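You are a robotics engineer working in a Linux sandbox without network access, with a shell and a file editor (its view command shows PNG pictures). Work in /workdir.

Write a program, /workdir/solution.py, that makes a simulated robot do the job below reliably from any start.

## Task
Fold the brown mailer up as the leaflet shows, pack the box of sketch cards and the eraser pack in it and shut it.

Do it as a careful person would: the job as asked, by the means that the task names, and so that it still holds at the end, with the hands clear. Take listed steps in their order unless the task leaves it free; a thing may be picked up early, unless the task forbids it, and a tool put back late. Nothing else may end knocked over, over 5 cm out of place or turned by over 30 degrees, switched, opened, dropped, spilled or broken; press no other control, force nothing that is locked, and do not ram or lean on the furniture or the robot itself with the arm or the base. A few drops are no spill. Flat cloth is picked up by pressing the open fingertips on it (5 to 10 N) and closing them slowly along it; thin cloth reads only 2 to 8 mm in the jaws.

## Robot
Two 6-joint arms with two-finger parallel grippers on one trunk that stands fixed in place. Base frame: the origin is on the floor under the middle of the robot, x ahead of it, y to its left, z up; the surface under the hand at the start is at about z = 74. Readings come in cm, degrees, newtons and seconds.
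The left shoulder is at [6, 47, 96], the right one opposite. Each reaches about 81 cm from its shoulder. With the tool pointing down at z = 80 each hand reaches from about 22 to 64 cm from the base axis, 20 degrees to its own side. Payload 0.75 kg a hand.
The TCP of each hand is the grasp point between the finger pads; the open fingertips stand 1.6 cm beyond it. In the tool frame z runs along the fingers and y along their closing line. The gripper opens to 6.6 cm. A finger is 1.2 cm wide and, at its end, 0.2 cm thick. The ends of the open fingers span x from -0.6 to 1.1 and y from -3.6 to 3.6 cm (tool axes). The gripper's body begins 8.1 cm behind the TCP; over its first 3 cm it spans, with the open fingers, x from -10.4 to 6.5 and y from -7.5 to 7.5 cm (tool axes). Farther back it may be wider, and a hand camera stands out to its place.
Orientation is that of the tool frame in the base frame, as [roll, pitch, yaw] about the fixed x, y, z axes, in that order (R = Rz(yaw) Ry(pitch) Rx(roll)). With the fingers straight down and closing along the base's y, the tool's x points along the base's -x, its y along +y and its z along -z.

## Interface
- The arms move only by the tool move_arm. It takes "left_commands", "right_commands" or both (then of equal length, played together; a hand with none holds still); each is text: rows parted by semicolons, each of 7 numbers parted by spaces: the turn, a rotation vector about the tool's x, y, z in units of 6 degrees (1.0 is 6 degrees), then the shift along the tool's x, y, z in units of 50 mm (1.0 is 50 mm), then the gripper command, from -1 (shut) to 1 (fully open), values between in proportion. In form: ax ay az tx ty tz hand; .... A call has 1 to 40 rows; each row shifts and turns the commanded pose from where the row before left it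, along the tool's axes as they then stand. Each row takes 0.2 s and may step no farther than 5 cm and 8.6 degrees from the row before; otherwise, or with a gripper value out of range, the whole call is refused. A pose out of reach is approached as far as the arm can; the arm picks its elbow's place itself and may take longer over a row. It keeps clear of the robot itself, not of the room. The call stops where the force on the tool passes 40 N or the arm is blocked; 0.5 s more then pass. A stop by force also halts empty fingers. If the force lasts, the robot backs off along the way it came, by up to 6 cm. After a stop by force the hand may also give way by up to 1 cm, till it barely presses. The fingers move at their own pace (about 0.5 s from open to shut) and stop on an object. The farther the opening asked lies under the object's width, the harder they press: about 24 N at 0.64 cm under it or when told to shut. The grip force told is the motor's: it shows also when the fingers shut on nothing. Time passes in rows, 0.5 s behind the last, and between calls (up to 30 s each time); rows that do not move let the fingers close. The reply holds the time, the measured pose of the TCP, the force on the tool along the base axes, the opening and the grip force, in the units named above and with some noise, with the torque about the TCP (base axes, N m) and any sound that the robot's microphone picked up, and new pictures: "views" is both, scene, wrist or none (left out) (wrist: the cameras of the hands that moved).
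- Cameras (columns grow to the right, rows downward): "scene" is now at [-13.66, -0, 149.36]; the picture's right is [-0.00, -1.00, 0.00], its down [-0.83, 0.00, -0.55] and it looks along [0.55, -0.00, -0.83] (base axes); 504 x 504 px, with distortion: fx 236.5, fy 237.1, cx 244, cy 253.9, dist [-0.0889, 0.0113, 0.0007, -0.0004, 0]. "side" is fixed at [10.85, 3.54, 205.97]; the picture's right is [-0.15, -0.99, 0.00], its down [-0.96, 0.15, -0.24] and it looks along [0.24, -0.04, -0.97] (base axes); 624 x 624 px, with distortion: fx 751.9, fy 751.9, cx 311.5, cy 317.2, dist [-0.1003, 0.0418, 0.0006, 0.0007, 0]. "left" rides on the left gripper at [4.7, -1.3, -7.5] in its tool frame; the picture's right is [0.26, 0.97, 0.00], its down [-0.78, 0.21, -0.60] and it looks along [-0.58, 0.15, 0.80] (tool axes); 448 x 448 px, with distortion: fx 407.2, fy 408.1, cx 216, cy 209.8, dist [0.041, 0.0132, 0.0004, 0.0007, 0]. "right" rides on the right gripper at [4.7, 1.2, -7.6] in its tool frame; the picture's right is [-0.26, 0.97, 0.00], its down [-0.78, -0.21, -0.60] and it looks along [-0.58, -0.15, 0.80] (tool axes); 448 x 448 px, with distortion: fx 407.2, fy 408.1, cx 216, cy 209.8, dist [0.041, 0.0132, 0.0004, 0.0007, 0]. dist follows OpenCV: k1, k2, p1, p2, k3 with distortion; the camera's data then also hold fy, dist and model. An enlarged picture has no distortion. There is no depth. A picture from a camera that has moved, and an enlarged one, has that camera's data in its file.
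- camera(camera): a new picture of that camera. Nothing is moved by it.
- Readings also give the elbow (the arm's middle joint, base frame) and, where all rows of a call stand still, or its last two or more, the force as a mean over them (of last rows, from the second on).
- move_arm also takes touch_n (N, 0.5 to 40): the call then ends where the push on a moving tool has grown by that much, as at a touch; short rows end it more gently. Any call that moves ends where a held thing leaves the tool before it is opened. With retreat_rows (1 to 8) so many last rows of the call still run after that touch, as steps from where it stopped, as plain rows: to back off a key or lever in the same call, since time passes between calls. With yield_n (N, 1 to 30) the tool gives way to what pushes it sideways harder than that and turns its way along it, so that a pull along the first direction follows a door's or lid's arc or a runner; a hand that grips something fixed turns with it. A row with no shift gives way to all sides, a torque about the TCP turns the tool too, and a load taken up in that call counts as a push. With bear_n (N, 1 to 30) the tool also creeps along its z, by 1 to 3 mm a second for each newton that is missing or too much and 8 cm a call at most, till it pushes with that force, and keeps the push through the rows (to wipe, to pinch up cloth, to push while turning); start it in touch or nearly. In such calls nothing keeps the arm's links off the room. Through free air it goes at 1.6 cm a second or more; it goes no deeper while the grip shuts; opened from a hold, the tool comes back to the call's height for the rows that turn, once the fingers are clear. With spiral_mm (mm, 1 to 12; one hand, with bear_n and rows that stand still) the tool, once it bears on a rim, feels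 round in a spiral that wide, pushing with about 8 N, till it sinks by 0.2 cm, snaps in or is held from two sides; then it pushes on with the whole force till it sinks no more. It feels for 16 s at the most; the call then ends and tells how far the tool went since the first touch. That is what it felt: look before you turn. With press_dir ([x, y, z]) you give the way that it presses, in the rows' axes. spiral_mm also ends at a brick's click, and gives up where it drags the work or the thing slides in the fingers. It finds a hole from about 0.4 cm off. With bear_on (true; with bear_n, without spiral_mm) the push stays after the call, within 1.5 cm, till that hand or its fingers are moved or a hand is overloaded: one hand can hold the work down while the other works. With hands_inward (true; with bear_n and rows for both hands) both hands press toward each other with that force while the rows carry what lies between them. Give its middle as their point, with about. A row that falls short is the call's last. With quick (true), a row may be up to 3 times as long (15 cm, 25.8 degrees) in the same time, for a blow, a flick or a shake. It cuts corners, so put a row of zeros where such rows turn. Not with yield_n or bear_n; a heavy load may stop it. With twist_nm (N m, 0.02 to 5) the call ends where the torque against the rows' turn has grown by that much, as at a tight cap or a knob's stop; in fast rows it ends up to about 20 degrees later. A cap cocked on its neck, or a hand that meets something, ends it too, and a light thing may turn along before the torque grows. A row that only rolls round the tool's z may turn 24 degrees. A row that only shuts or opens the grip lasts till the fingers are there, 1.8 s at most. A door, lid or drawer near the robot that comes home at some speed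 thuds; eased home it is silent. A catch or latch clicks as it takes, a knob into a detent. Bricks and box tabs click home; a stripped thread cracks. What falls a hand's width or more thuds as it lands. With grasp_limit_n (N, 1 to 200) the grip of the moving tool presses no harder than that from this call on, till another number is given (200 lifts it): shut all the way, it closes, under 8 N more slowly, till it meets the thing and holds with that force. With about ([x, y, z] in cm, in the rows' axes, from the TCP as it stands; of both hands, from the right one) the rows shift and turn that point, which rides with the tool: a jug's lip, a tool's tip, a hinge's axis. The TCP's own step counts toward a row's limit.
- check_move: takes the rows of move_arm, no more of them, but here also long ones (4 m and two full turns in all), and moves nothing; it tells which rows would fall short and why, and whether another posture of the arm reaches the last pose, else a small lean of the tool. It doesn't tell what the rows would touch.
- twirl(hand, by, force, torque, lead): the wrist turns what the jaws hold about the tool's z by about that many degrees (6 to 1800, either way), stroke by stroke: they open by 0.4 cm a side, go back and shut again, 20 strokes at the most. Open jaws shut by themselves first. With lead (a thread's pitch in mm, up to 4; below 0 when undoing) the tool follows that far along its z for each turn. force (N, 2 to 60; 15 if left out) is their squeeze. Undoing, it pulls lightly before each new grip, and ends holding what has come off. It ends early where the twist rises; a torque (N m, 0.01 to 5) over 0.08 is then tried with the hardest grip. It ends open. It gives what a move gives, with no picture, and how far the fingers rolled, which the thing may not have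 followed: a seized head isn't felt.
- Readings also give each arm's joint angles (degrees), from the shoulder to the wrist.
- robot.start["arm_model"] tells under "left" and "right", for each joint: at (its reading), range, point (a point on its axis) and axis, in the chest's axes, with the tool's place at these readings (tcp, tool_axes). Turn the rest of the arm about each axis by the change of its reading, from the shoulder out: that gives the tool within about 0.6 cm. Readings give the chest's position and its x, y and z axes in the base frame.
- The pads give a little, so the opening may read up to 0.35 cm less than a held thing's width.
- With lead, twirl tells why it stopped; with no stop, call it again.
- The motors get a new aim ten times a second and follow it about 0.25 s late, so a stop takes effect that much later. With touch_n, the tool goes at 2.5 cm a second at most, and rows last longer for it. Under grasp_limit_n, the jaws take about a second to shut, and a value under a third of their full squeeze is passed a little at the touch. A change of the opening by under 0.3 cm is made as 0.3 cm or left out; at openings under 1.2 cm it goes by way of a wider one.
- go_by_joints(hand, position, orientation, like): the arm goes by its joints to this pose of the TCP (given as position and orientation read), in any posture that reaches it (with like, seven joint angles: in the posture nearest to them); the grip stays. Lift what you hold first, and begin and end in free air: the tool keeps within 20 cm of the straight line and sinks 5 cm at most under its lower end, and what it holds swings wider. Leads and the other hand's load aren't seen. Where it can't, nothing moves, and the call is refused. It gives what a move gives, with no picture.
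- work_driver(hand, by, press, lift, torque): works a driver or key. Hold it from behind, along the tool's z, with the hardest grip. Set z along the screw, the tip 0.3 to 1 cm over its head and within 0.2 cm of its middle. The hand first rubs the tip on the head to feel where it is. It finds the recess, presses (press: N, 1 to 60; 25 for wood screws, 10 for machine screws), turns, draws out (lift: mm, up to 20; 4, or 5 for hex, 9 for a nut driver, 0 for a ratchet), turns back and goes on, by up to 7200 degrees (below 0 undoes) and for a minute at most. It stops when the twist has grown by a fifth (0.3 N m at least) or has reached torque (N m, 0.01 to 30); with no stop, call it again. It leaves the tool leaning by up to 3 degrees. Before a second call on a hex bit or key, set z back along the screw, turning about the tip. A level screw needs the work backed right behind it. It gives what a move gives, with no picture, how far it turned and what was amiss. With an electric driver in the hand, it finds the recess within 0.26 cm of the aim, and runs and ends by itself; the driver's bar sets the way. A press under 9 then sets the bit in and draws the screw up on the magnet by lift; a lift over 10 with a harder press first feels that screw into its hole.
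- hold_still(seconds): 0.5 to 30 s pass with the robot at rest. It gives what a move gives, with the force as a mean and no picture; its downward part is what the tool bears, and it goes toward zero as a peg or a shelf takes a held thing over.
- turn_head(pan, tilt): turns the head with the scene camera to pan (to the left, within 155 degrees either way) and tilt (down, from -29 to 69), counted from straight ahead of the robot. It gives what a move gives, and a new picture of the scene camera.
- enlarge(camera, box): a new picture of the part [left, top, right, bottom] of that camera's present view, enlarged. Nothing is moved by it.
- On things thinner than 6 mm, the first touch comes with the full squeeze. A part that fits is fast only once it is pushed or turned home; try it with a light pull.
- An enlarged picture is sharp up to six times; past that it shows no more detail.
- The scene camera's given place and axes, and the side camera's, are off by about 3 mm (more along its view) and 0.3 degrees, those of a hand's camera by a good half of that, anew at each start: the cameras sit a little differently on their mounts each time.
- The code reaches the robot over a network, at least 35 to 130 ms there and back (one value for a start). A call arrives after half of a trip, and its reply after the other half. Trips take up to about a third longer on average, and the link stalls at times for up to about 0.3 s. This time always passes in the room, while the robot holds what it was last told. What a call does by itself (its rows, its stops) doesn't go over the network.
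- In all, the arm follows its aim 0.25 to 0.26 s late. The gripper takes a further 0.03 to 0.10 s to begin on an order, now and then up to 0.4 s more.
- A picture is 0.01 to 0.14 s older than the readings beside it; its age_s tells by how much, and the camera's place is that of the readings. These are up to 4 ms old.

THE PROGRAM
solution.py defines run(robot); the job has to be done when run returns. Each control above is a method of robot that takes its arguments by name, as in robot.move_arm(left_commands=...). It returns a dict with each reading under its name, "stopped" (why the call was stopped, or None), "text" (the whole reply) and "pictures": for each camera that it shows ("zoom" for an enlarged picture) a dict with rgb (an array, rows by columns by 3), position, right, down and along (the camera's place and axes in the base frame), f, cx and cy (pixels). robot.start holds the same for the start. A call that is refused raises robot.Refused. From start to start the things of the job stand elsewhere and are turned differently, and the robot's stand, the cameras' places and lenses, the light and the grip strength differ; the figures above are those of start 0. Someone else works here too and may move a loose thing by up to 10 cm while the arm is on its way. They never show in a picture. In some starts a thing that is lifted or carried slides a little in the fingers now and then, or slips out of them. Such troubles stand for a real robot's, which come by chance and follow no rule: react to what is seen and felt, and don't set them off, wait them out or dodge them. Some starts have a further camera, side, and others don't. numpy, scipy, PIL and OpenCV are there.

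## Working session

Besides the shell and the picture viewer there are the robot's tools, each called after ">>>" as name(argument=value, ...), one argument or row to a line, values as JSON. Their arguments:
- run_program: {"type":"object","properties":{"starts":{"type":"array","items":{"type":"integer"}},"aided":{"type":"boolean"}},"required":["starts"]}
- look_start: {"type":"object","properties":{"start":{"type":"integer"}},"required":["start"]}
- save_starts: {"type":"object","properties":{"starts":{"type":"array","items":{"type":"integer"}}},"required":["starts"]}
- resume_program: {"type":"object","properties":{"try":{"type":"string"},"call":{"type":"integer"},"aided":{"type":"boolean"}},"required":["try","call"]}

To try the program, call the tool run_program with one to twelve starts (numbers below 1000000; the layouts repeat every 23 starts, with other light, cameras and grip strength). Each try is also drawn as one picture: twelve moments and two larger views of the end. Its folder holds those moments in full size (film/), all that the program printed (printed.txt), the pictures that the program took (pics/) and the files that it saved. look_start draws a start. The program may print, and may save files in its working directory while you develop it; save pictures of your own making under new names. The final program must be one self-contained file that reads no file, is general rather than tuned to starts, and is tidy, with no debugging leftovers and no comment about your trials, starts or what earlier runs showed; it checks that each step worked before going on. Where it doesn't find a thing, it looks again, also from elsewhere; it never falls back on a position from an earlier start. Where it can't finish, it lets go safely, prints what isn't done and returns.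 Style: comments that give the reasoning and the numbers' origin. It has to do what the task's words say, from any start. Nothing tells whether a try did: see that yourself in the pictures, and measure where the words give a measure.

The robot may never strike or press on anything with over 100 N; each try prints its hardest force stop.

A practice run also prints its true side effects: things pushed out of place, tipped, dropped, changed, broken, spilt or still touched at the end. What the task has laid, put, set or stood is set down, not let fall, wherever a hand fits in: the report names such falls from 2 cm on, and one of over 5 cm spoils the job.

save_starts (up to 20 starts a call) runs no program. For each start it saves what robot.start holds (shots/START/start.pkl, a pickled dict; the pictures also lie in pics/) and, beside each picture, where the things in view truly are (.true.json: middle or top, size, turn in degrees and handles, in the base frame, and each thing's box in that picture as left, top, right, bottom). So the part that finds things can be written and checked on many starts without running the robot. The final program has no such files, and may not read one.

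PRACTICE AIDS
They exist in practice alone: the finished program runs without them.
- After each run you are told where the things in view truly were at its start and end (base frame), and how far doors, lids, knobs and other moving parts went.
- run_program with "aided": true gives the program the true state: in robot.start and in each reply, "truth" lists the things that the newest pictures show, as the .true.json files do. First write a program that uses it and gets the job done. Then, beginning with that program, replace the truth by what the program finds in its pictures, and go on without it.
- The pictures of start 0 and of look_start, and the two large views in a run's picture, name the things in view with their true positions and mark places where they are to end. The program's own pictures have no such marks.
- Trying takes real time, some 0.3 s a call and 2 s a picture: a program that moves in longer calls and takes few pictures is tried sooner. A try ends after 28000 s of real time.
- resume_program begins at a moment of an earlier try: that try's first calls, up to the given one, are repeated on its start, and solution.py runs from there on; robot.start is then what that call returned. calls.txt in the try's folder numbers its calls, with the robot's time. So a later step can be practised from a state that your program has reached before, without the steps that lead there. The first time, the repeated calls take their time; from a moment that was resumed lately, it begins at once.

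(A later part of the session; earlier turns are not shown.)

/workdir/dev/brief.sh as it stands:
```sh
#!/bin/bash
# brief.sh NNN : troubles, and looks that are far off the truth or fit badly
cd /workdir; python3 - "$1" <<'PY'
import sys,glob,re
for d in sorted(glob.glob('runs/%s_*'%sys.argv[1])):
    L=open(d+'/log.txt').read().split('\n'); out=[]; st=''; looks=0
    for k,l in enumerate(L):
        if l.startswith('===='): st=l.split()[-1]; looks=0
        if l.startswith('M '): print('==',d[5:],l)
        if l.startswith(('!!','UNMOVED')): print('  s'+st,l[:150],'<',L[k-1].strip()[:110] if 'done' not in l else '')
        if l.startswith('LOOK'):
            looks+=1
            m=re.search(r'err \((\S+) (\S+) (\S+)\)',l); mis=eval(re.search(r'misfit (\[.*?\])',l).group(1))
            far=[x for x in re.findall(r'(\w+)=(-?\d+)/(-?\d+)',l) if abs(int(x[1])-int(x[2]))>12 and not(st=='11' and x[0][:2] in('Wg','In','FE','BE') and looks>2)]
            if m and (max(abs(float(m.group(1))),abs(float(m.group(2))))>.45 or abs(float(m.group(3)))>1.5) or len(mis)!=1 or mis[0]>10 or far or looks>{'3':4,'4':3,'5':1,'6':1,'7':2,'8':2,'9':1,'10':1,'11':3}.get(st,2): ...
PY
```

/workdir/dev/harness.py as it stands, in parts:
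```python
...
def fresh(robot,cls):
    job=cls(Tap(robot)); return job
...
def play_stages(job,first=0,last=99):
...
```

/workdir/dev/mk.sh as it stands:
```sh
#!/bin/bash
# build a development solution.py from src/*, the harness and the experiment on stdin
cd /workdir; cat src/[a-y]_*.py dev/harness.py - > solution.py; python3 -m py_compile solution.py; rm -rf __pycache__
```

>>> resume_program(
  try="061_start23",
  call=239,
  aided=true,
)

```text
start 23: the program ran to its end; ended at 776 s after 59 calls; force stops 0; side effects: none; picture: runs/068_start23/film.png
truly, at the start (base frame, cm): brown mailer middle [31.8, -3.1, 74.1], turned -107.0 degrees; box of sketch cards middle [51.7, -25.3, 74.9], turned 31.0 degrees; brown mailer inside top [32.2, -3.2, 74.3], turned -107.0 degrees; eraser pack middle [53.6, 14.7, 74.9], turned -160.0 degrees; brown mailer left outer wall middle [35.3, 8.4, 74.1], turned to -0.0 degrees (shut 90.0, open 0.0); brown mailer left wall top middle [36.1, 11.2, 74.1], turned to 0.0 degrees (shut 90.0, open 0.0); brown mailer left inner wall middle [37.0, 14.0, 74.1], turned to 0.0 degrees (shut 90.0, open 0.0); brown mailer left front ear middle [27.1, 10.4, 74.1], turned to -0.0 degrees (shut 90.0, open 0.0); brown mailer left back ear middle [43.2, 5.5, 74.1], turned to 0.0 degrees (shut 90.0, open 0.0); brown mailer right back ear middle [36.5, -16.7, 74.1], turned to 0.0 degrees (shut 90.0, open 0.0); brown mailer right inner wall middle [26.6, -20.3, 74.1], turned to 0.0 degrees (shut 90.0, open 0.0); brown mailer front wall middle [23.6, -0.7, 74.1], turned to 0.0 degrees (shut 90.0, open 0.0); brown mailer right lid wing middle [45.3, -17.8, 74.1], turned to 0.0 degrees (shut 90.0, open 0.0); brown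 mailer right wall top middle [27.5, -17.5, 74.1], turned to 0.0 degrees (shut 90.0, open 0.0); brown mailer back wall middle [40.0, -5.6, 74.1], turned to -0.0 degrees (shut 90.0, open 0.0); brown mailer right outer wall middle [28.3, -14.6, 74.1], turned to -0.0 degrees (shut 90.0, open 0.0)
truly, at the end (base frame, cm): brown mailer middle [39.0, -5.3, 74.1], turned -89.0 degrees; box of sketch cards middle [39.0, -7.7, 75.2], turned 1.0 degrees; brown mailer inside top [39.4, -5.3, 74.3], turned -89.0 degrees; eraser pack middle [37.8, -2.5, 75.2], turned 0.0 degrees; brown mailer right lid wing middle [45.1, -15.3, 85.3], turned to 0.0 degrees (shut 90.0, open 0.0); brown mailer tuck flap middle [45.0, -5.2, 93.2], turned to 0.0 degrees (shut 90.0, open 0.0); brown mailer right wall top middle [39.1, -14.3, 79.5], turned to 81.7 degrees (shut 90.0, open 0.0); brown mailer right front ear middle [35.8, -14.4, 76.7], turned to 89.5 degrees (shut 90.0, open 0.0); board clip middle [45.8, 34.5, 77.9], turned -90.0 degrees; stump cup middle [34.0, 41.0, 77.0], turned -80.0 degrees; brown mailer right outer wall middle [39.1, -14.6, 76.8], turned to 89.5 degrees (shut 90.0, open 0.0); brown mailer right inner wall middle [39.1, -13.9, 76.9], turned to 97.4 degrees (shut 90.0, open 0.0); brown mailer lid middle [44.9, -5.2, 85.2], turned to 0.3 degrees (shut 90.0, open 0.0); brown mailer left lid wing middle [44.8, 4.9, 85.3], turned to 0.0 degrees (shut 90.0, open 0.0); drawing board middle [53.0, 38.5, 82.2], turned -90.0 degrees; board clip middle [45.8, 42.5, 77.9], turned -90.0 degrees
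truly, parts that move: brown mailer left outer wall turns from 90 (shut) to 0 (open) degrees: -0 at the start, -0 to 90.5 on the way, 89.6 at the end; brown mailer left wall top turns from 90 (shut) to 0 (open) degrees: 0 at the start, 0 to 80 on the way, 80 at the end; brown mailer left inner wall turns from 90 (shut) to 0 (open) degrees: 0 at the start, 0 to 99.2 on the way, 99.1 at the end; brown mailer left front ear turns from 90 (shut) to 0 (open) degrees: -0 at the start, -0 to 90 on the way, 89.5 at the end; brown mailer left back ear turns from 90 (shut) to 0 (open) degrees: 0 at the start, 0 to 0 on the way, 0 at the end; brown mailer right back ear turns from 90 (shut) to 0 (open) degrees: 0 at the start, 0 to 0 on the way, 0 at the end; brown mailer right inner wall turns from 90 (shut) to 0 (open) degrees: 0 at the start, 0 to 97.5 on the way, 97.4 at the end; brown mailer front wall turns from 90 (shut) to 0 (open) degrees: 0 at the start, 0 to 89.5 on the way, 89.4 at the end
all done, t=776
```

```bash
cd /workdir && grep -n -E "FIND|!!|slide|CLOSE|hold" runs/068*/log.txt | cut -c1-150 | head -40
```

```text
2:FIND the box of sketch cards (49.68 -43.04 -24.3) in M (9.89 -37.38 -24.3)  true (49.83 -43.28 -24.3) tilt 0
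5:CLOSE (0.28 -0.25 -0.6)
15:FIND the box of sketch cards (38.55 -8.82 0.6) in M (-1.04 -3.06 0.3)  true (38.72 -8.81 0.7) tilt 0
16:  #257 come:902<hold_rim | l -1.7 10.2 6.5 lag -0.3 -0.2 0.1 F -2 4 1 o0.00
17:  #259 hold_rim:933<slide_inside | l -2.0 8.9 5.7 lag 0.0 0.0 -0.1 F -1 3 23 o0.00
18:  #261 come:902<hold | r -1.0 -3.1 3.2 lag -0.0 0.0 0.1 F 1 1 2 o0.00
19:  #262 hold:926<slide_inside | r -1.0 -3.0 2.1 lag 0.0 -0.0 -0.1 F -0 -1 11 o0.00
20:  #263 slide_inside:1693<pack | r -0.1 -2.3 2.1 lag 0.4 -0.1 -0.1 F -7 -7 13 o0.00
21:  #264 leave:896<unhold | r -7.7 -21.2 30.2 lag -0.0 -0.0 -0.2 F 0 1 -2 o0.00
22:  #265 leave:896<unhold | l -7.5 32.7 30.3 lag 0.1 0.1 -0.3 F 3 -1 0 o0.00
24:FIND the box of sketch cards (39.55 -8.20 0.6) in M (-0.14 -2.29 0.1)  true (39.72 -8.22 0.7) tilt 0
27:FIND the eraser pack (27.77 27.21 -100.8) in M (-11.65 33.21 -101.2)  true (27.93 27.45 79.7) tilt 0
30:CLOSE (-0.30 0.02 0.9)
40:FIND the eraser pack (36.00 -1.73 1.8) in M (-2.81 3.72 1.2)  true (36.16 -1.70 0.7) tilt 0
41:  #287 come:902<hold_rim | r -2.0 -9.8 6.6 lag -0.0 -0.2 0.0 F -3 -2 2 o0.00
42:  #289 hold_rim:933<slide_inside | r -2.0 -9.1 5.6 lag 0.0 0.2 0.0 F -1 -2 20 o0.00
43:  #291 come:902<hold | l -2.9 4.0 3.1 lag 0.1 -0.3 0.1 F 0 0 2 o0.00
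44:  #292 hold:926<slide_inside | l -2.5 3.9 2.4 lag -0.3 -0.2 -0.3 F 2 1 12 o0.00
45:  #293 slide_inside:1693<pack | l -0.9 2.8 2.1 lag 1.2 0.6 -0.1 F -7 7 12 o0.00
46:  #294 leave:896<unhold | l -6.5 32.3 30.7 lag 0.0 0.2 -0.7 F 2 -3 1 o0.00
47:  #295 leave:896<unhold | r -7.1 -21.6 30.1 lag -0.0 0.1 -0.1 F -1 1 -2 o0.00
49:FIND the eraser pack (37.65 -2.65 0.0) in M (-1.16 2.74 -0.8)  true (37.86 -2.61 -0.3) tilt 0
51:!! all done, t=776
```

```bash
cd /workdir && dev/mk.sh <<'EOF'
class J(Logged,Job): pass
def run(robot): play_stages(fresh(robot,J))
EOF
```

```text
(no output)
```

>>> run_program(
  starts=[26,27,29,31,32,34,46,47],
  aided=true,
)

```text
start 26: the program ran to its end; ended at 915 s after 328 calls; force stops 0; side effects: none; picture: runs/069_start26/film.png
truly, at the start (base frame, cm): brown mailer middle [33.2, -1.1, 74.1], turned -122.0 degrees; box of sketch cards middle [35.2, -29.3, 74.9], turned -79.0 degrees; brown mailer inside top [33.6, -1.3, 74.3], turned -122.0 degrees; eraser pack middle [54.2, 23.3, 74.9], turned -133.0 degrees; brown mailer left front ear middle [32.1, 13.2, 74.1], turned to -0.0 degrees (shut 90.0, open 0.0); brown mailer left outer wall middle [39.5, 9.1, 74.1], turned to -0.0 degrees (shut 90.0, open 0.0); brown mailer left wall top middle [41.1, 11.7, 74.1], turned to 0.0 degrees (shut 90.0, open 0.0); brown mailer left inner wall middle [42.6, 14.2, 74.1], turned to 0.0 degrees (shut 90.0, open 0.0); brown mailer front wall middle [26.0, 3.4, 74.1], turned to 0.0 degrees (shut 90.0, open 0.0); brown mailer right outer wall middle [26.9, -11.3, 74.1], turned to -0.0 degrees (shut 90.0, open 0.0); brown mailer right wall top middle [25.3, -13.9, 74.1], turned to 0.0 degrees (shut 90.0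, open 0.0); brown mailer right inner wall middle [23.8, -16.3, 74.1], turned to 0.0 degrees (shut 90.0, open 0.0); brown mailer right front ear middle [20.0, -6.5, 74.1], turned to -0.0 degrees (shut 90.0, open 0.0); brown mailer left back ear middle [46.5, 4.3, 74.1], turned to 0.0 degrees (shut 90.0, open 0.0); brown mailer right back ear middle [34.3, -15.4, 74.1], turned to 0.0 degrees (shut 90.0, open 0.0); brown mailer back wall middle [40.5, -5.6, 74.1], turned to -0.0 degrees (shut 90.0, open 0.0)
truly, at the end (base frame, cm): brown mailer middle [47.7, -1.9, 74.1], turned -94.0 degrees; box of sketch cards middle [47.4, -4.5, 75.2], turned -3.0 degrees; brown mailer inside top [48.1, -1.9, 74.3], turned -94.0 degrees; eraser pack middle [47.9, 1.8, 75.2], turned 176.0 degrees; board clip middle [45.8, 39.5, 77.9], turned -90.0 degrees; stump cup middle [34.0, 46.0, 77.0], turned -80.0 degrees; brown mailer right wall top middle [47.1, -10.9, 79.5], turned to 87.7 degrees (shut 90.0, open 0.0); drawing board middle [53.0, 43.5, 82.2], turned -90.0 degrees; brown mailer right front ear middle [43.8, -10.7, 76.7], turned to 89.5 degrees (shut 90.0, open 0.0); board clip middle [45.8, 47.5, 77.9], turned -90.0 degrees; brown mailer right outer wall middle [47.1, -11.2, 76.8], turned to 89.5 degrees (shut 90.0, open 0.0); brown mailer right lid wing middle [47.2, -10.1, 77.3], turned to 88.8 degrees (shut 90.0, open 0.0); brown mailer left wall top middle [48.4, 7.1, 79.5], turned to 87.5 degrees (shut 90.0, open 0.0); brown mailer right inner wall middle [47.1, -10.5, 76.9], turned to 91.5 degrees (shut 90.0, open 0.0); brown mailer left front ear middle [45.1, 7.3, 76.7], turned to 89.5 degrees (shut 90.0, open 0.0); board holder middle [49.0, 43.5, 76.0], turned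 -90.0 degrees
truly, parts that move: brown mailer left front ear turns from 90 (shut) to 0 (open) degrees: -0 at the start, -46.1 to 172 on the way, 89.5 at the end; brown mailer left outer wall turns from 90 (shut) to 0 (open) degrees: -0 at the start, -0 to 90.6 on the way, 89.5 at the end; brown mailer left wall top turns from 90 (shut) to 0 (open) degrees: 0 at the start, 0 to 99.1 on the way, 87.5 at the end; brown mailer left inner wall turns from 90 (shut) to 0 (open) degrees: 0 at the start, 0 to 112.8 on the way, 91.8 at the end; brown mailer front wall turns from 90 (shut) to 0 (open) degrees: 0 at the start, 0 to 153.9 on the way, 89.4 at the end; brown mailer right outer wall turns from 90 (shut) to 0 (open) degrees: -0 at the start, -0 to 90.6 on the way, 89.5 at the end; brown mailer right wall top turns from 90 (shut) to 0 (open) degrees: 0 at the start, 0 to 99.3 on the way, 87.7 at the end; brown mailer right inner wall turns from 90 (shut) to 0 (open) degrees: 0 at the start, 0 to 112.4 on the way, 91.5 at the end
Looking again, as the eraser pack is not in the fingers.
all done, t=914

start 27: the program ran to its end; ended at 1401 s after 489 calls; force stops 0; side effects: none; picture: runs/069_start27/film.png
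truly, at the start (base frame, cm): brown mailer middle [35.9, -5.5, 74.1], turned -121.0 degrees; box of sketch cards middle [50.4, -34.3, 74.9], turned 160.0 degrees; brown mailer inside top [36.2, -5.7, 74.3], turned -121.0 degrees; eraser pack middle [63.7, 12.1, 74.9], turned 114.0 degrees; pencil ledge middle [31.5, 58.0, 75.1], turned -90.0 degrees; easel base middle [45.5, 60.0, 75.0], turned -90.0 degrees; cross rail middle [37.5, 84.5, 76.2], turned -90.0 degrees; easel side middle [52.5, 80.5, 82.1], turned -90.0 degrees; cross rail middle [42.5, 84.5, 76.2], turned -90.0 degrees; brown mailer right back ear middle [37.2, -19.8, 74.1], turned to 0.0 degrees (shut 90.0, open 0.0); brown mailer right inner wall middle [26.7, -20.9, 74.1], turned to 0.0 degrees (shut 90.0, open 0.0); brown mailer right wall top middle [28.2, -18.4, 74.1], turned to 0.0 degrees (shut 90.0, open 0.0); brown mailer right outer wall middle [29.8, -15.8, 74.1], turned to -0.0 degrees (shut 90.0, open 0.0); slotted rack middle [47.5, 84.5, 74.9], turned -90.0 degrees; brown mailer right lid wing middle [45.4, -23.0, 74.1], turned to 0.0 degrees (shut 90.0, open 0.0); easel side middle [52.5, 88.5, 82.1], turned -90.0 degrees
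truly, at the end (base frame, cm): brown mailer middle [50.7, -1.5, 74.1], turned -80.0 degrees; box of sketch cards middle [50.0, -4.3, 75.2], turned -170.0 degrees; brown mailer inside top [51.1, -1.4, 74.3], turned -80.0 degrees; eraser pack middle [49.5, 2.2, 75.2], turned 8.0 degrees; stump cup middle [39.0, 36.0, 77.0], turned -80.0 degrees; board clip middle [50.8, 29.5, 77.9], turned -90.0 degrees; board clip middle [50.8, 37.5, 77.9], turned -90.0 degrees; drawing board middle [58.0, 33.5, 82.2], turned -90.0 degrees; brown mailer tuck flap middle [43.5, -2.7, 81.3], turned to 46.1 degrees (shut 90.0, open 0.0); brown mailer left wall top middle [49.1, 7.4, 79.5], turned to 88.0 degrees (shut 90.0, open 0.0); board holder middle [54.0, 33.5, 76.0], turned -90.0 degrees; brown mailer left lid wing middle [48.9, 6.6, 79.1], turned to 87.9 degrees (shut 90.0, open 0.0); brown mailer right wall top middle [52.2, -10.4, 79.5], turned to 87.7 degrees (shut 90.0, open 0.0); brown mailer right front ear middle [49.0, -10.9, 76.6], turned to 89.5 degrees (shut 90.0, open 0.0); brown mailer right lid wing middle [51.7, -9.7, 79.1], turned to 88.2 degrees (shut 90.0, open 0.0); brown mailer left front ear middle [45.9, 6.8, 76.6], turned to 89.5 degrees (shut 90.0, open 0.0)
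truly, parts that move: brown mailer right back ear turns from 90 (shut) to 0 (open) degrees: 0 at the start, -47.9 to 172 on the way, 89.5 at the end; brown mailer right inner wall turns from 90 (shut) to 0 (open) degrees: 0 at the start, 0 to 110.6 on the way, 91.6 at the end; brown mailer right wall top turns from 90 (shut) to 0 (open) degrees: 0 at the start, 0 to 99 on the way, 87.7 at the end; brown mailer right outer wall turns from 90 (shut) to 0 (open) degrees: -0 at the start, -0 to 90.6 on the way, 89.5 at the end; brown mailer right lid wing turns from 90 (shut) to 0 (open) degrees: 0 at the start, 0 to 88.8 on the way, 88.2 at the end; brown mailer right front ear turns from 90 (shut) to 0 (open) degrees: -0 at the start, -45.8 to 172 on the way, 89.5 at the end; brown mailer back wall turns from 90 (shut) to 0 (open) degrees: -0 at the start, -0 to 153.6 on the way, 91.2 at the end; brown mailer left front ear turns from 90 (shut) to 0 (open) degrees: -0 at the start, -46 to 172 on the way, 89.5 at the end
Looking again, as the left hand did not get where it was meant to.
Looking again, as the left hand did not get where it was meant to.
NOT DONE: a step did not work in 9 tries

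start 29: the program ran to its end; ended at 875 s after 323 calls; force stops 0; side effects: none; picture: runs/069_start29/film.png
truly, at the start (base frame, cm): brown mailer middle [33.8, -2.0, 74.1], turned -107.0 degrees; box of sketch cards middle [48.8, -25.0, 74.9], turned -50.0 degrees; brown mailer inside top [34.2, -2.1, 74.3], turned -107.0 degrees; eraser pack middle [29.8, 25.6, 74.9], turned 105.0 degrees; brown mailer left outer wall middle [37.3, 9.5, 74.1], turned to -0.0 degrees (shut 90.0, open 0.0); brown mailer left front ear middle [29.1, 11.5, 74.1], turned to -0.0 degrees (shut 90.0, open 0.0); brown mailer left wall top middle [38.1, 12.4, 74.1], turned to 0.0 degrees (shut 90.0, open 0.0); brown mailer left inner wall middle [39.0, 15.2, 74.1], turned to 0.0 degrees (shut 90.0, open 0.0); brown mailer left back ear middle [45.2, 6.7, 74.1], turned to 0.0 degrees (shut 90.0, open 0.0); brown mailer front wall middle [25.7, 0.5, 74.1], turned to 0.0 degrees (shut 90.0, open 0.0); brown mailer back wall middle [42.0, -4.4, 74.1], turned to -0.0 degrees (shut 90.0, open 0.0); brown mailer right wall top middle [29.5, -16.3, 74.1], turned to 0.0 degrees (shut 90.0, open 0.0); brown mailer right outer wall middle [30.4, -13.5, 74.1], turned to -0.0 degrees (shut 90.0, open 0.0); brown mailer right inner wall middle [28.7, -19.2, 74.1], turned to 0.0 degrees (shut 90.0, open 0.0); brown mailer right back ear middle [38.6, -15.5, 74.1], turned to 0.0 degrees (shut 90.0, open 0.0); brown mailer left lid wing middle [53.1, 2.8, 74.1], turned to 0.0 degrees (shut 90.0, open 0.0)
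truly, at the end (base frame, cm): brown mailer middle [47.3, -1.3, 74.1], turned -91.0 degrees; box of sketch cards middle [47.4, -4.1, 75.2], turned 0.0 degrees; eraser pack middle [47.1, 2.3, 75.2], turned -1.0 degrees; board clip middle [45.8, 39.5, 77.9], turned -90.0 degrees; stump cup middle [34.0, 46.0, 77.0], turned -80.0 degrees; brown mailer right wall top middle [47.2, -10.3, 79.5], turned to 87.7 degrees (shut 90.0, open 0.0); drawing board middle [53.0, 43.5, 82.2], turned -90.0 degrees; brown mailer right front ear middle [43.9, -10.3, 76.7], turned to 89.5 degrees (shut 90.0, open 0.0); board clip middle [45.8, 47.5, 77.9], turned -90.0 degrees; brown mailer left wall top middle [47.4, 7.7, 79.5], turned to 87.8 degrees (shut 90.0, open 0.0); brown mailer right outer wall middle [47.2, -10.6, 76.8], turned to 89.5 degrees (shut 90.0, open 0.0); brown mailer right lid wing middle [47.3, -9.5, 77.3], turned to 88.8 degrees (shut 90.0, open 0.0); brown mailer right inner wall middle [47.2, -9.9, 76.9], turned to 91.6 degrees (shut 90.0, open 0.0); brown mailer left front ear middle [44.1, 7.8, 76.7], turned to 89.5 degrees (shut 90.0, open 0.0); board holder middle [49.0, 43.5, 76.0], turned -90.0 degrees; brown mailer left outer wall middle [47.4, 8.1, 76.8], turned to 89.5 degrees (shut 90.0, open 0.0)
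truly, parts that move: brown mailer left outer wall turns from 90 (shut) to 0 (open) degrees: -0 at the start, -0 to 90.5 on the way, 89.5 at the end; brown mailer left front ear turns from 90 (shut) to 0 (open) degrees: -0 at the start, -46 to 172 on the way, 89.5 at the end; brown mailer left wall top turns from 90 (shut) to 0 (open) degrees: 0 at the start, 0 to 99 on the way, 87.8 at the end; brown mailer left inner wall turns from 90 (shut) to 0 (open) degrees: 0 at the start, 0 to 111.5 on the way, 91.5 at the end; brown mailer left back ear turns from 90 (shut) to 0 (open) degrees: 0 at the start, -47 to 172 on the way, 89.5 at the end; brown mailer front wall turns from 90 (shut) to 0 (open) degrees: 0 at the start, 0 to 153.7 on the way, 89.4 at the end; brown mailer back wall turns from 90 (shut) to 0 (open) degrees: -0 at the start, -0 to 153.6 on the way, 90.8 at the end; brown mailer right wall top turns from 90 (shut) to 0 (open) degrees: 0 at the start, 0 to 99.4 on the way, 87.7 at the end
all done, t=874

start 31: the program ran to its end; ended at 923 s after 332 calls; force stops 0; side effects: none; picture: runs/069_start31/film.png
truly, at the start (base frame, cm): brown mailer middle [34.0, 1.2, 74.1], turned -102.0 degrees; box of sketch cards middle [45.2, -25.2, 74.9], turned 77.0 degrees; brown mailer inside top [34.4, 1.2, 74.3], turned -102.0 degrees; eraser pack middle [51.1, 20.3, 74.9], turned -157.0 degrees; brown mailer left front ear middle [28.2, 14.3, 74.1], turned to -0.0 degrees (shut 90.0, open 0.0); brown mailer left wall top middle [37.2, 15.9, 74.1], turned to 0.0 degrees (shut 90.0, open 0.0); brown mailer left outer wall middle [36.5, 13.0, 74.1], turned to -0.0 degrees (shut 90.0, open 0.0); brown mailer left inner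 wall middle [37.8, 18.8, 74.1], turned to 0.0 degrees (shut 90.0, open 0.0); brown mailer right front ear middle [23.4, -8.3, 74.1], turned to -0.0 degrees (shut 90.0, open 0.0); brown mailer right outer wall middle [31.5, -10.5, 74.1], turned to -0.0 degrees (shut 90.0, open 0.0); brown mailer right wall top middle [30.9, -13.4, 74.1], turned to 0.0 degrees (shut 90.0, open 0.0); brown mailer right inner wall middle [30.3, -16.3, 74.1], turned to 0.0 degrees (shut 90.0, open 0.0); brown mailer front wall middle [25.7, 3.0, 74.1], turned to 0.0 degrees (shut 90.0, open 0.0); brown mailer left back ear middle [44.7, 10.8, 74.1], turned to 0.0 degrees (shut 90.0, open 0.0); brown mailer right back ear middle [39.9, -11.9, 74.1], turned to 0.0 degrees (shut 90.0, open 0.0); brown mailer back wall middle [42.4, -0.6, 74.1], turned to -0.0 degrees (shut 90.0, open 0.0)
truly, at the end (base frame, cm): brown mailer middle [47.9, -1.6, 74.1], turned -90.0 degrees; box of sketch cards middle [47.9, -4.3, 75.2], turned -179.0 degrees; brown mailer inside top [48.3, -1.6, 74.3], turned -90.0 degrees; eraser pack middle [47.6, 2.0, 75.2], turned 180.0 degrees; board clip middle [45.8, 39.5, 77.9], turned -90.0 degrees; stump cup middle [34.0, 46.0, 77.0], turned -80.0 degrees; drawing board middle [53.0, 43.5, 82.2], turned -90.0 degrees; brown mailer right wall top middle [47.9, -10.7, 79.5], turned to 87.5 degrees (shut 90.0, open 0.0); board clip middle [45.8, 47.5, 77.9], turned -90.0 degrees; brown mailer left wall top middle [47.8, 7.4, 79.5], turned to 87.8 degrees (shut 90.0, open 0.0); brown mailer right front ear middle [44.6, -10.7, 76.7], turned to 89.5 degrees (shut 90.0, open 0.0); brown mailer left front ear middle [44.5, 7.4, 76.7], turned to 89.5 degrees (shut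 90.0, open 0.0); brown mailer right lid wing middle [47.8, -9.9, 77.5], turned to 88.7 degrees (shut 90.0, open 0.0); brown mailer right outer wall middle [47.9, -11.0, 76.8], turned to 89.5 degrees (shut 90.0, open 0.0); board holder middle [49.0, 43.5, 76.0], turned -90.0 degrees; brown mailer right inner wall middle [47.9, -10.3, 76.9], turned to 91.7 degrees (shut 90.0, open 0.0)
truly, parts that move: brown mailer left front ear turns from 90 (shut) to 0 (open) degrees: -0 at the start, -45.9 to 172 on the way, 89.5 at the end; brown mailer left wall top turns from 90 (shut) to 0 (open) degrees: 0 at the start, 0 to 98.8 on the way, 87.8 at the end; brown mailer left outer wall turns from 90 (shut) to 0 (open) degrees: -0 at the start, -0 to 90.6 on the way, 89.8 at the end; brown mailer left inner wall turns from 90 (shut) to 0 (open) degrees: 0 at the start, 0 to 111 on the way, 91.7 at the end; brown mailer right front ear turns from 90 (shut) to 0 (open) degrees: -0 at the start, -45.9 to 172 on the way, 89.5 at the end; brown mailer right outer wall turns from 90 (shut) to 0 (open) degrees: -0 at the start, -0 to 90.6 on the way, 89.5 at the end; brown mailer right wall top turns from 90 (shut) to 0 (open) degrees: 0 at the start, 0 to 98.9 on the way, 87.5 at the end; brown mailer right inner wall turns from 90 (shut) to 0 (open) degrees: 0 at the start, 0 to 111.8 on the way, 91.7 at the end
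all done, t=923

start 32: the program ran to its end; ended at 925 s after 326 calls; force stops 0; side effects: none; picture: runs/069_start32/film.png
truly, at the start (base frame, cm): brown mailer middle [31.5, -7.0, 74.1], turned -78.0 degrees; box of sketch cards middle [50.6, -29.5, 74.9], turned 93.0 degrees; brown mailer inside top [31.9, -7.0, 74.3], turned -78.0 degrees; eraser pack middle [53.9, 19.8, 74.9], turned -167.0 degrees; brown mailer right wall top middle [34.6, -21.7, 74.1], turned to 0.0 degrees (shut 90.0, open 0.0); brown mailer right inner wall middle [35.2, -24.6, 74.1], turned to 0.0 degrees (shut 90.0, open 0.0); brown mailer right outer wall middle [34.0, -18.8, 74.1], turned to -0.0 degrees (shut 90.0, open 0.0); brown mailer left back ear middle [37.4, 6.0, 74.1], turned to 0.0 degrees (shut 90.0, open 0.0); brown mailer left wall top middle [28.5, 7.6, 74.1], turned to 0.0 degrees (shut 90.0, open 0.0); brown mailer right back ear middle [42.2, -16.7, 74.1], turned to 0.0 degrees (shut 90.0, open 0.0); brown mailer left outer wall middle [29.1, 4.7, 74.1], turned to -0.0 degrees (shut 90.0, open 0.0); brown mailer left inner wall middle [27.9, 10.5, 74.1], turned to 0.0 degrees (shut 90.0, open 0.0); brown mailer right front ear middle [25.7, -20.1, 74.1], turned to -0.0 degrees (shut 90.0, open 0.0); brown mailer left lid wing middle [46.2, 6.4, 74.1], turned to 0.0 degrees (shut 90.0, open 0.0); brown mailer back wall middle [39.9, -5.3, 74.1], turned to -0.0 degrees (shut 90.0, open 0.0); brown mailer left front ear middle [20.9, 2.6, 74.1], turned to -0.0 degrees (shut 90.0, open 0.0)
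truly, at the end (base frame, cm): brown mailer middle [47.9, -1.5, 74.1], turned -93.0 degrees; box of sketch cards middle [47.2, -4.1, 75.2], turned 178.0 degrees; brown mailer inside top [48.3, -1.5, 74.3], turned -93.0 degrees; eraser pack middle [47.6, 2.2, 75.2], turned 177.0 degrees; board clip middle [45.8, 34.5, 77.9], turned -90.0 degrees; stump cup middle [34.0, 41.0, 77.0], turned -80.0 degrees; drawing board middle [53.0, 38.5, 82.2], turned -90.0 degrees; board clip middle [45.8, 42.5, 77.9], turned -90.0 degrees; brown mailer right wall top middle [47.4, -10.5, 79.5], turned to 87.3 degrees (shut 90.0, open 0.0); brown mailer right front ear middle [44.1, -10.3, 76.7], turned to 89.5 degrees (shut 90.0, open 0.0); board holder middle [49.0, 38.5, 76.0], turned -90.0 degrees; brown mailer right outer wall middle [47.4, -10.8, 76.8], turned to 89.5 degrees (shut 90.0, open 0.0); brown mailer right lid wing middle [47.4, -9.7, 77.3], turned to 88.8 degrees (shut 90.0, open 0.0); brown mailer right inner wall middle [47.4, -10.1, 76.9], turned to 91.9 degrees (shut 90.0, open 0.0); brown mailer left wall top middle [48.4, 7.5, 79.5], turned to 87.5 degrees (shut 90.0, open 0.0); brown mailer left front ear middle [45.1, 7.7, 76.7], turned to 89.5 degrees (shut 90.0, open 0.0)
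truly, parts that move: brown mailer right wall top turns from 90 (shut) to 0 (open) degrees: 0 at the start, 0 to 99.1 on the way, 87.3 at the end; brown mailer right inner wall turns from 90 (shut) to 0 (open) degrees: 0 at the start, 0 to 111.4 on the way, 91.9 at the end; brown mailer right outer wall turns from 90 (shut) to 0 (open) degrees: -0 at the start, -0 to 90.6 on the way, 89.5 at the end; brown mailer left back ear turns from 90 (shut) to 0 (open) degrees: 0 at the start, -47.6 to 172 on the way, 89.5 at the end; brown mailer left wall top turns from 90 (shut) to 0 (open) degrees: 0 at the start, 0 to 98.7 on the way, 87.5 at the end; brown mailer right back ear turns from 90 (shut) to 0 (open) degrees: 0 at the start, -47.8 to 172 on the way, 89.5 at the end; brown mailer left outer wall turns from 90 (shut) to 0 (open) degrees: -0 at the start, -0 to 90.6 on the way, 89.5 at the end; brown mailer left inner wall turns from 90 (shut) to 0 (open) degrees: 0 at the start, 0 to 111.6 on the way, 91.7 at the end
Looking again, as the right hand did not get where it was meant to.
all done, t=925

start 34: the program ran to its end; ended at 952 s after 353 calls; force stops 0; side effects: none; picture: runs/069_start34/film.png
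truly, at the start (base frame, cm): brown mailer middle [36.6, -5.9, 74.1], turned -82.0 degrees; box of sketch cards middle [54.8, -19.6, 74.9], turned 155.0 degrees; brown mailer inside top [37.0, -5.8, 74.3], turned -82.0 degrees; eraser pack middle [55.1, 31.8, 74.9], turned -24.0 degrees; brown mailer right outer wall middle [38.3, -17.7, 74.1], turned to -0.0 degrees (shut 90.0, open 0.0); brown mailer right wall top middle [38.8, -20.7, 74.1], turned to 0.0 degrees (shut 90.0, open 0.0); brown mailer right inner wall middle [39.2, -23.6, 74.1], turned to 0.0 degrees (shut 90.0, open 0.0); brown mailer right back ear middle [46.6, -16.1, 74.1], turned to 0.0 degrees (shut 90.0, open 0.0); brown mailer right front ear middle [29.9, -18.6, 74.1], turned to -0.0 degrees (shut 90.0, open 0.0); brown mailer front wall middle [28.1, -7.1, 74.1], turned to 0.0 degrees (shut 90.0, open 0.0); brown mailer back wall middle [45.0, -4.6, 74.1], turned to -0.0 degrees (shut 90.0, open 0.0); pencil ledge middle [26.5, 73.0, 75.1], turned -90.0 degrees; brown mailer right lid wing middle [55.0, -13.4, 74.1], turned to 0.0 degrees (shut 90.0, open 0.0); easel base middle [40.5, 75.0, 75.0], turned -90.0 degrees; brown mailer lid middle [53.3, -3.4, 74.1], turned to -0.0 degrees (shut 90.0, open 0.0); brown mailer left outer wall middle [34.8, 6.0, 74.1], turned to -0.0 degrees (shut 90.0, open 0.0)
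truly, at the end (base frame, cm): brown mailer middle [46.8, -1.2, 74.1], turned -92.0 degrees; box of sketch cards middle [46.2, -4.2, 75.2], turned 179.0 degrees; brown mailer inside top [47.2, -1.2, 74.3], turned -92.0 degrees; eraser pack middle [47.1, 2.5, 75.2], turned -2.0 degrees; brown mailer right wall top middle [46.5, -10.2, 79.5], turned to 80.0 degrees (shut 90.0, open 0.0); board clip middle [45.8, 44.5, 77.9], turned -90.0 degrees; brown mailer right front ear middle [43.1, -10.1, 76.7], turned to 89.5 degrees (shut 90.0, open 0.0); brown mailer left wall top middle [47.1, 7.8, 79.5], turned to 79.5 degrees (shut 90.0, open 0.0); brown mailer right outer wall middle [46.4, -10.5, 76.8], turned to 89.6 degrees (shut 90.0, open 0.0); brown mailer left front ear middle [43.7, 7.9, 76.7], turned to 89.5 degrees (shut 90.0, open 0.0); brown mailer right lid wing middle [46.5, -9.4, 77.3], turned to 88.8 degrees (shut 90.0, open 0.0); brown mailer right inner wall middle [46.5, -9.8, 77.0], turned to 99.2 degrees (shut 90.0, open 0.0); stump cup middle [34.0, 51.0, 77.0], turned -80.0 degrees; brown mailer left outer wall middle [47.1, 8.2, 76.8], turned to 89.6 degrees (shut 90.0, open 0.0); brown mailer left lid wing middle [47.0, 7.0, 77.3], turned to 88.8 degrees (shut 90.0, open 0.0); brown mailer left inner wall middle [47.1, 7.4, 77.0], turned to 99.6 degrees (shut 90.0, open 0.0)
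truly, parts that move: brown mailer right outer wall turns from 90 (shut) to 0 (open) degrees: -0 at the start, -0 to 90.6 on the way, 89.6 at the end; brown mailer right wall top turns from 90 (shut) to 0 (open) degrees: 0 at the start, 0 to 99.2 on the way, 80 at the end; brown mailer right inner wall turns from 90 (shut) to 0 (open) degrees: 0 at the start, 0 to 108.3 on the way, 99.2 at the end; brown mailer right back ear turns from 90 (shut) to 0 (open) degrees: 0 at the start, -46.7 to 172 on the way, 89.5 at the end; brown mailer right front ear turns from 90 (shut) to 0 (open) degrees: -0 at the start, -45.8 to 172 on the way, 89.5 at the end; brown mailer front wall turns from 90 (shut) to 0 (open) degrees: 0 at the start, 0 to 153.7 on the way, 89.4 at the end; brown mailer back wall turns from 90 (shut) to 0 (open) degrees: -0 at the start, -0 to 153.5 on the way, 90.8 at the end; brown mailer right lid wing turns from 90 (shut) to 0 (open) degrees: 0 at the start, -3 to 88.8 on the way, 88.8 at the end
Looking again, as the eraser pack is not where it was seen.
Looking again, as the right hand did not get where it was meant to.
all done, t=952

start 46: the program ran to its end; ended at 949 s after 346 calls; force stops 0; side effects: none; picture: runs/069_start46/film.png
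truly, at the start (base frame, cm): brown mailer middle [31.8, -3.1, 74.1], turned -107.0 degrees; box of sketch cards middle [51.7, -25.3, 74.9], turned 31.0 degrees; brown mailer inside top [32.2, -3.2, 74.3], turned -107.0 degrees; eraser pack middle [53.6, 14.7, 74.9], turned -160.0 degrees; brown mailer left wall top middle [36.1, 11.2, 74.1], turned to 0.0 degrees (shut 90.0, open 0.0); brown mailer left inner wall middle [37.0, 14.0, 74.1], turned to 0.0 degrees (shut 90.0, open 0.0); brown mailer left outer wall middle [35.3, 8.4, 74.1], turned to -0.0 degrees (shut 90.0, open 0.0); brown mailer left front ear middle [27.1, 10.4, 74.1], turned to -0.0 degrees (shut 90.0, open 0.0); brown mailer right back ear middle [36.5, -16.7, 74.1], turned to 0.0 degrees (shut 90.0, open 0.0); brown mailer left back ear middle [43.2, 5.5, 74.1], turned to 0.0 degrees (shut 90.0, open 0.0); brown mailer right wall top middle [27.5, -17.5, 74.1], turned to 0.0 degrees (shut 90.0, open 0.0); brown mailer right inner wall middle [26.6, -20.3, 74.1], turned to 0.0 degrees (shut 90.0, open 0.0); brown mailer right lid wing middle [45.3, -17.8, 74.1], turned to 0.0 degrees (shut 90.0, open 0.0); brown mailer right outer wall middle [28.3, -14.6, 74.1], turned to -0.0 degrees (shut 90.0, open 0.0); brown mailer front wall middle [23.6, -0.7, 74.1], turned to 0.0 degrees (shut 90.0, open 0.0); brown mailer back wall middle [40.0, -5.6, 74.1], turned to -0.0 degrees (shut 90.0, open 0.0)
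truly, at the end (base frame, cm): brown mailer middle [47.9, -1.0, 74.1], turned -90.0 degrees; box of sketch cards middle [47.8, -3.5, 75.2], turned 1.0 degrees; brown mailer inside top [48.3, -1.0, 74.3], turned -90.0 degrees; eraser pack middle [47.9, 2.6, 75.2], turned 0.0 degrees; board clip middle [45.8, 34.5, 77.9], turned -90.0 degrees; stump cup middle [34.0, 41.0, 77.0], turned -80.0 degrees; drawing board middle [53.0, 38.5, 82.2], turned -90.0 degrees; board clip middle [45.8, 42.5, 77.9], turned -90.0 degrees; brown mailer right wall top middle [47.9, -10.0, 79.5], turned to 87.7 degrees (shut 90.0, open 0.0); brown mailer right front ear middle [44.6, -10.0, 76.7], turned to 89.5 degrees (shut 90.0, open 0.0); board holder middle [49.0, 38.5, 76.0], turned -90.0 degrees; brown mailer left wall top middle [47.8, 8.0, 79.5], turned to 87.8 degrees (shut 90.0, open 0.0); brown mailer right outer wall middle [47.9, -10.4, 76.8], turned to 89.5 degrees (shut 90.0, open 0.0); brown mailer right lid wing middle [47.9, -9.2, 77.3], turned to 88.8 degrees (shut 90.0, open 0.0); brown mailer right inner wall middle [47.9, -9.6, 76.9], turned to 91.6 degrees (shut 90.0, open 0.0); brown mailer left front ear middle [44.5, 8.0, 76.7], turned to 89.5 degrees (shut 90.0, open 0.0)
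truly, parts that move: brown mailer left wall top turns from 90 (shut) to 0 (open) degrees: 0 at the start, 0 to 99 on the way, 87.8 at the end; brown mailer left inner wall turns from 90 (shut) to 0 (open) degrees: 0 at the start, 0 to 111.2 on the way, 91.5 at the end; brown mailer left outer wall turns from 90 (shut) to 0 (open) degrees: -0 at the start, -0 to 90.5 on the way, 89.5 at the end; brown mailer left front ear turns from 90 (shut) to 0 (open) degrees: -0 at the start, -45.9 to 172 on the way, 89.5 at the end; brown mailer right back ear turns from 90 (shut) to 0 (open) degrees: 0 at the start, -47.3 to 172 on the way, 89.5 at the end; brown mailer left back ear turns from 90 (shut) to 0 (open) degrees: 0 at the start, -47.1 to 172 on the way, 89.5 at the end; brown mailer right wall top turns from 90 (shut) to 0 (open) degrees: 0 at the start, 0 to 98.8 on the way, 87.7 at the end; brown mailer right inner wall turns from 90 (shut) to 0 (open) degrees: 0 at the start, 0 to 111.2 on the way, 91.6 at the end
Looking again, as the box of sketch cards is not where it was seen.
all done, t=949

start 47: the program ran to its end; ended at 938 s after 342 calls; force stops 0; side effects: none; picture: runs/069_start47/film.png
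truly, at the start (base frame, cm): brown mailer middle [39.2, -14.4, 74.1], turned -89.0 degrees; box of sketch cards middle [54.5, -30.6, 74.9], turned 164.0 degrees; brown mailer inside top [39.6, -14.4, 74.3], turned -89.0 degrees; eraser pack middle [55.5, 4.5, 74.9], turned -156.0 degrees; brown mailer left inner wall middle [38.8, 3.5, 74.1], turned to 0.0 degrees (shut 90.0, open 0.0); brown mailer left wall top middle [38.9, 0.6, 74.1], turned to 0.0 degrees (shut 90.0, open 0.0); brown mailer left outer wall middle [38.9, -2.4, 74.1], turned to -0.0 degrees (shut 90.0, open 0.0); brown mailer left front ear middle [30.5, -3.1, 74.1], turned to -0.0 degrees (shut 90.0, open 0.0); brown mailer left back ear middle [47.4, -2.6, 74.1], turned to 0.0 degrees (shut 90.0, open 0.0); brown mailer front wall middle [30.7, -14.6, 74.1], turned to 0.0 degrees (shut 90.0, open 0.0); brown mailer back wall middle [47.8, -14.2, 74.1], turned to -0.0 degrees (shut 90.0, open 0.0); brown mailer left lid wing middle [56.1, -3.9, 74.1], turned to 0.0 degrees (shut 90.0, open 0.0); brown mailer right inner wall middle [39.7, -32.3, 74.1], turned to 0.0 degrees (shut 90.0, open 0.0); brown mailer right wall top middle [39.6, -29.4, 74.1], turned to 0.0 degrees (shut 90.0, open 0.0); brown mailer right outer wall middle [39.5, -26.4, 74.1], turned to -0.0 degrees (shut 90.0, open 0.0); board clip middle [45.8, 29.5, 77.9], turned -90.0 degrees
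truly, at the end (base frame, cm): brown mailer middle [47.1, -2.5, 74.1], turned -92.0 degrees; box of sketch cards middle [46.7, -5.5, 75.2], turned 178.0 degrees; brown mailer inside top [47.5, -2.5, 74.3], turned -92.0 degrees; eraser pack middle [47.0, 1.2, 75.2], turned 178.0 degrees; stump cup middle [34.0, 36.0, 77.0], turned -80.0 degrees; board clip middle [45.8, 29.5, 77.9], turned -90.0 degrees; board clip middle [45.8, 37.5, 77.9], turned -90.0 degrees; drawing board middle [53.6, 33.5, 82.2], turned -90.0 degrees; brown mailer right wall top middle [46.8, -11.5, 79.5], turned to 87.6 degrees (shut 90.0, open 0.0); board holder middle [49.0, 33.5, 76.0], turned -90.0 degrees; brown mailer right front ear middle [43.5, -11.4, 76.7], turned to 89.5 degrees (shut 90.0, open 0.0); brown mailer right outer wall middle [46.8, -11.8, 76.8], turned to 89.5 degrees (shut 90.0, open 0.0); brown mailer right lid wing middle [46.8, -10.7, 77.3], turned to 88.8 degrees (shut 90.0, open 0.0); brown mailer right inner wall middle [46.8, -11.1, 76.9], turned to 91.6 degrees (shut 90.0, open 0.0); brown mailer left wall top middle [47.4, 6.5, 79.5], turned to 87.7 degrees (shut 90.0, open 0.0); brown mailer left front ear middle [44.1, 6.6, 76.7], turned to 89.5 degrees (shut 90.0, open 0.0)
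truly, parts that move: brown mailer left inner wall turns from 90 (shut) to 0 (open) degrees: 0 at the start, 0 to 110.7 on the way, 91.6 at the end; brown mailer left wall top turns from 90 (shut) to 0 (open) degrees: 0 at the start, 0 to 99.2 on the way, 87.7 at the end; brown mailer left outer wall turns from 90 (shut) to 0 (open) degrees: -0 at the start, -0 to 90.5 on the way, 89.5 at the end; brown mailer left front ear turns from 90 (shut) to 0 (open) degrees: -0 at the start, -46.1 to 172 on the way, 89.5 at the end; brown mailer left back ear turns from 90 (shut) to 0 (open) degrees: 0 at the start, -47.5 to 172 on the way, 89.5 at the end; brown mailer front wall turns from 90 (shut) to 0 (open) degrees: 0 at the start, 0 to 153.8 on the way, 89.4 at the end; brown mailer back wall turns from 90 (shut) to 0 (open) degrees: -0 at the start, -0 to 153.8 on the way, 90.8 at the end; brown mailer left lid wing turns from 90 (shut) to 0 (open) degrees: 0 at the start, -1 to 88.7 on the way, 88.6 at the end
Looking again, as the box of sketch cards is not where it was seen.
all done, t=938
```

```bash
cd /workdir && dev/brief.sh 069 | cut -c1-200
```

```text
== 069_start26 M (33.03 -0.82 -31.2) easel 42.8 34.2 leaflet 67.6 table 22.0
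  s10 !! Looking again, as the eraser pack is not in the fingers. < #264 pick:1643<pack | l -12.7 33.0 0.6 lag -0.1 0.0 0.2 F -0 -0 1 o0.00
  s10 LOOK #285 t757 (39.64 -0.05 -1.2) err (-0.12 0.03 -0.1) tilt 0 misfit [0.1] 
  s11 !! all done, t=914 < 
== 069_start27 M (35.84 -5.28 -30.1) easel 48.0 24.2 leaflet 69.2 table 23.6
  s2 !! Looking again, as the left hand did not get where it was meant to. < #39 come:902<slide | l 10.3 27.5 3.8 lag 0.5 -0.2 0.8 F -6 1 2 o0.00
  s2 LOOK #67 t139 (35.84 -5.28 -30.1) err (0.00 0.01 0.0) tilt 0 misfit [0.5] 
  s3 LOOK #124 t280 (34.44 -5.67 -3.1) err (-0.12 0.01 0.2) tilt 0 misfit [0.3] back=74 BEl=0 BEr=4
  s3 LOOK #135 t326 (35.50 -5.53 -0.8) err (-0.04 0.03 -0.2) tilt 0 misfit [0.4] back=92 BEl=-17 BEr=-18
  s11 LOOK #357 t982 (48.83 -1.27 0.4) err (-0.17 -0.03 -0.2) tilt 0 misfit [0.0] lid=80 tuck=18/47 Wgl=87 Wgr=85/88
  s11 !! Looking again, as the left hand did not get where it was meant to. < #362 come:902<hold_rim | l 0.7 9.0 10.1 lag -1.2 1.1 -3.5 F -5 4 1 o0.00
  s11 LOOK #372 t1017 (48.83 -1.27 0.3) err (-0.17 -0.03 -0.3) tilt 0 misfit [0.0] lid=84 tuck=23/48 Wgl=84 Wgr=89
  s11 LOOK #388 t1075 (50.56 -0.90 9.3) err (-0.23 0.05 -0.3) tilt 0 misfit [0.0] lid=80 tuck=20/47 Wgl=92/88 Wgr=88
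  s11 LOOK #397 t1100 (48.36 -1.57 0.7) err (-0.25 -0.03 0.1) tilt 0 misfit [0.0] tuck=16/47
  s11 LOOK #414 t1156 (49.91 -1.16 8.2) err (-0.20 0.00 -0.4) tilt 0 misfit [0.0] lid=80 tuck=20/47 Wgl=90 Wgr=88
  s11 LOOK #422 t1181 (48.50 -1.60 1.4) err (-0.22 0.04 -0.3) tilt 0 misfit [0.0] tuck=18/47
  s11 LOOK #439 t1238 (50.22 -1.14 9.8) err (-0.19 0.02 0.3) tilt 0 misfit [0.0] lid=80 tuck=21/46 Wgl=91 Wgr=88
  s11 LOOK #447 t1262 (48.43 -1.75 1.0) err (-0.21 -0.01 0.1) tilt 0 misfit [0.0] tuck=18/46
  s11 LOOK #464 t1319 (49.91 -1.37 8.4) err (-0.30 -0.00 -0.2) tilt 0 misfit [0.0] lid=80 tuck=23/46 Wgl=90 Wgr=88
  s11 LOOK #472 t1344 (48.64 -1.68 2.1) err (-0.28 -0.03 0.4) tilt 0 misfit [0.0] tuck=20/46
  s11 LOOK #489 t1401 (50.39 -1.19 10.2) err (-0.23 -0.02 -0.3) tilt 0 misfit [0.0] lid=80 tuck=24/46 Wgl=91/88 Wgr=87
  s11 !! NOT DONE: a step did not work in 9 tries < LOOK #489 t1401 (50.39 -1.19 10.2) err (-0.23 -0.02 -0.3) tilt 0 misfit [0.0] lid=80 tuck=24/46 Wgl=91/88 Wgr=
== 069_start29 M (34.04 -2.16 -16.8) easel 43.6 33.8 leaflet 64.0 table 22.8
  s11 !! all done, t=874 < 
== 069_start31 M (34.20 1.35 -11.7) easel 43.2 34.2 leaflet 64.4 table 22.4
  s3 UNMOVED? true (34.68 -0.24 -0.4) taken (34.32 0.14 -1.2) < #68 come:902<hold | l -1.0 -0.2 1.6 lag 0.0 0.2 -0.1 F 0 -1 1 o6.56
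  s4 LOOK #153 t413 (39.50 0.00 0.4) err (-0.04 -0.00 0.2) tilt 0 misfit [0.2] front=92 FEl=-18 FEr=-16
  s11 !! all done, t=923 < 
== 069_start32 M (31.19 -7.11 11.6) easel 43.2 29.0 leaflet 64.4 table 22.0
  s11 !! Looking again, as the right hand did not get where it was meant to. < #288 come:902<wings_in | l 5.9 13.8 15.9 lag -0.1 -0.2 0.3 F -5 4 0 o3.48 | r 5.1 -13.9 15.4 lag 0.7 0.2 0.8 F
  s11 LOOK #326 t925 (47.35 -1.61 -3.5) err (-0.22 -0.00 -0.3) tilt 0 misfit [0.1] lid=93 tuck=90 Wgl=88 Wgr=88
  s11 !! all done, t=925 < 
== 069_start34 M (36.95 -6.07 8.1) easel 44.0 38.6 leaflet 66.4 table 22.8
  s4 LOOK #153 t413 (39.29 -0.15 -0.7) err (-0.11 -0.05 0.1) tilt 0 misfit [0.8] front=92 FEl=-18 FEr=-16
  s10 !! Looking again, as the eraser pack is not where it was seen. < >> taken
  s10 LOOK #298 t771 (39.62 0.21 -0.4) err (-0.14 -0.09 0.1) tilt 0 misfit [0.2] 
  s11 !! Looking again, as the right hand did not get where it was meant to. < #337 press_lid:1862<tuck_in | r -3.5 -2.6 6.0 lag -1.8 0.6 -1.1 F -1 -7 21 o5.42
  s11 LOOK #353 t952 (47.09 -1.45 -2.2) err (-0.09 -0.02 0.2) tilt 0 misfit [0.2] lid=92 tuck=82 Wgl=79/89 Wgr=86/89
  s11 !! all done, t=952 < 
== 069_start46 M (31.85 -3.27 -17.1) easel 44.0 28.6 leaflet 64.4 table 22.4
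  s9 !! Looking again, as the box of sketch cards is not where it was seen. < >> taken
  s9 LOOK #270 t730 (39.57 -5.43 -0.9) err (-0.19 -0.04 0.4) tilt 0 misfit [0.0] Rmr=88/80 Inr=90/100 BEr=102/90
  s9 LOOK #285 t757 (39.57 -5.43 -0.9) err (-0.19 -0.04 0.4) tilt 0 misfit [0.0] Rmr=88/80 Inr=90/100 BEr=102/90
  s11 !! all done, t=949 < 
== 069_start47 M (39.68 -13.73 1.9) easel 43.6 24.6 leaflet 67.6 table 22.4
  s9 !! Looking again, as the box of sketch cards is not where it was seen. < >> taken
  s9 LOOK #281 t747 (39.28 -5.29 0.5) err (-0.23 0.00 0.0) tilt 0 misfit [0.6] 
  s11 !! all done, t=938 < 
```

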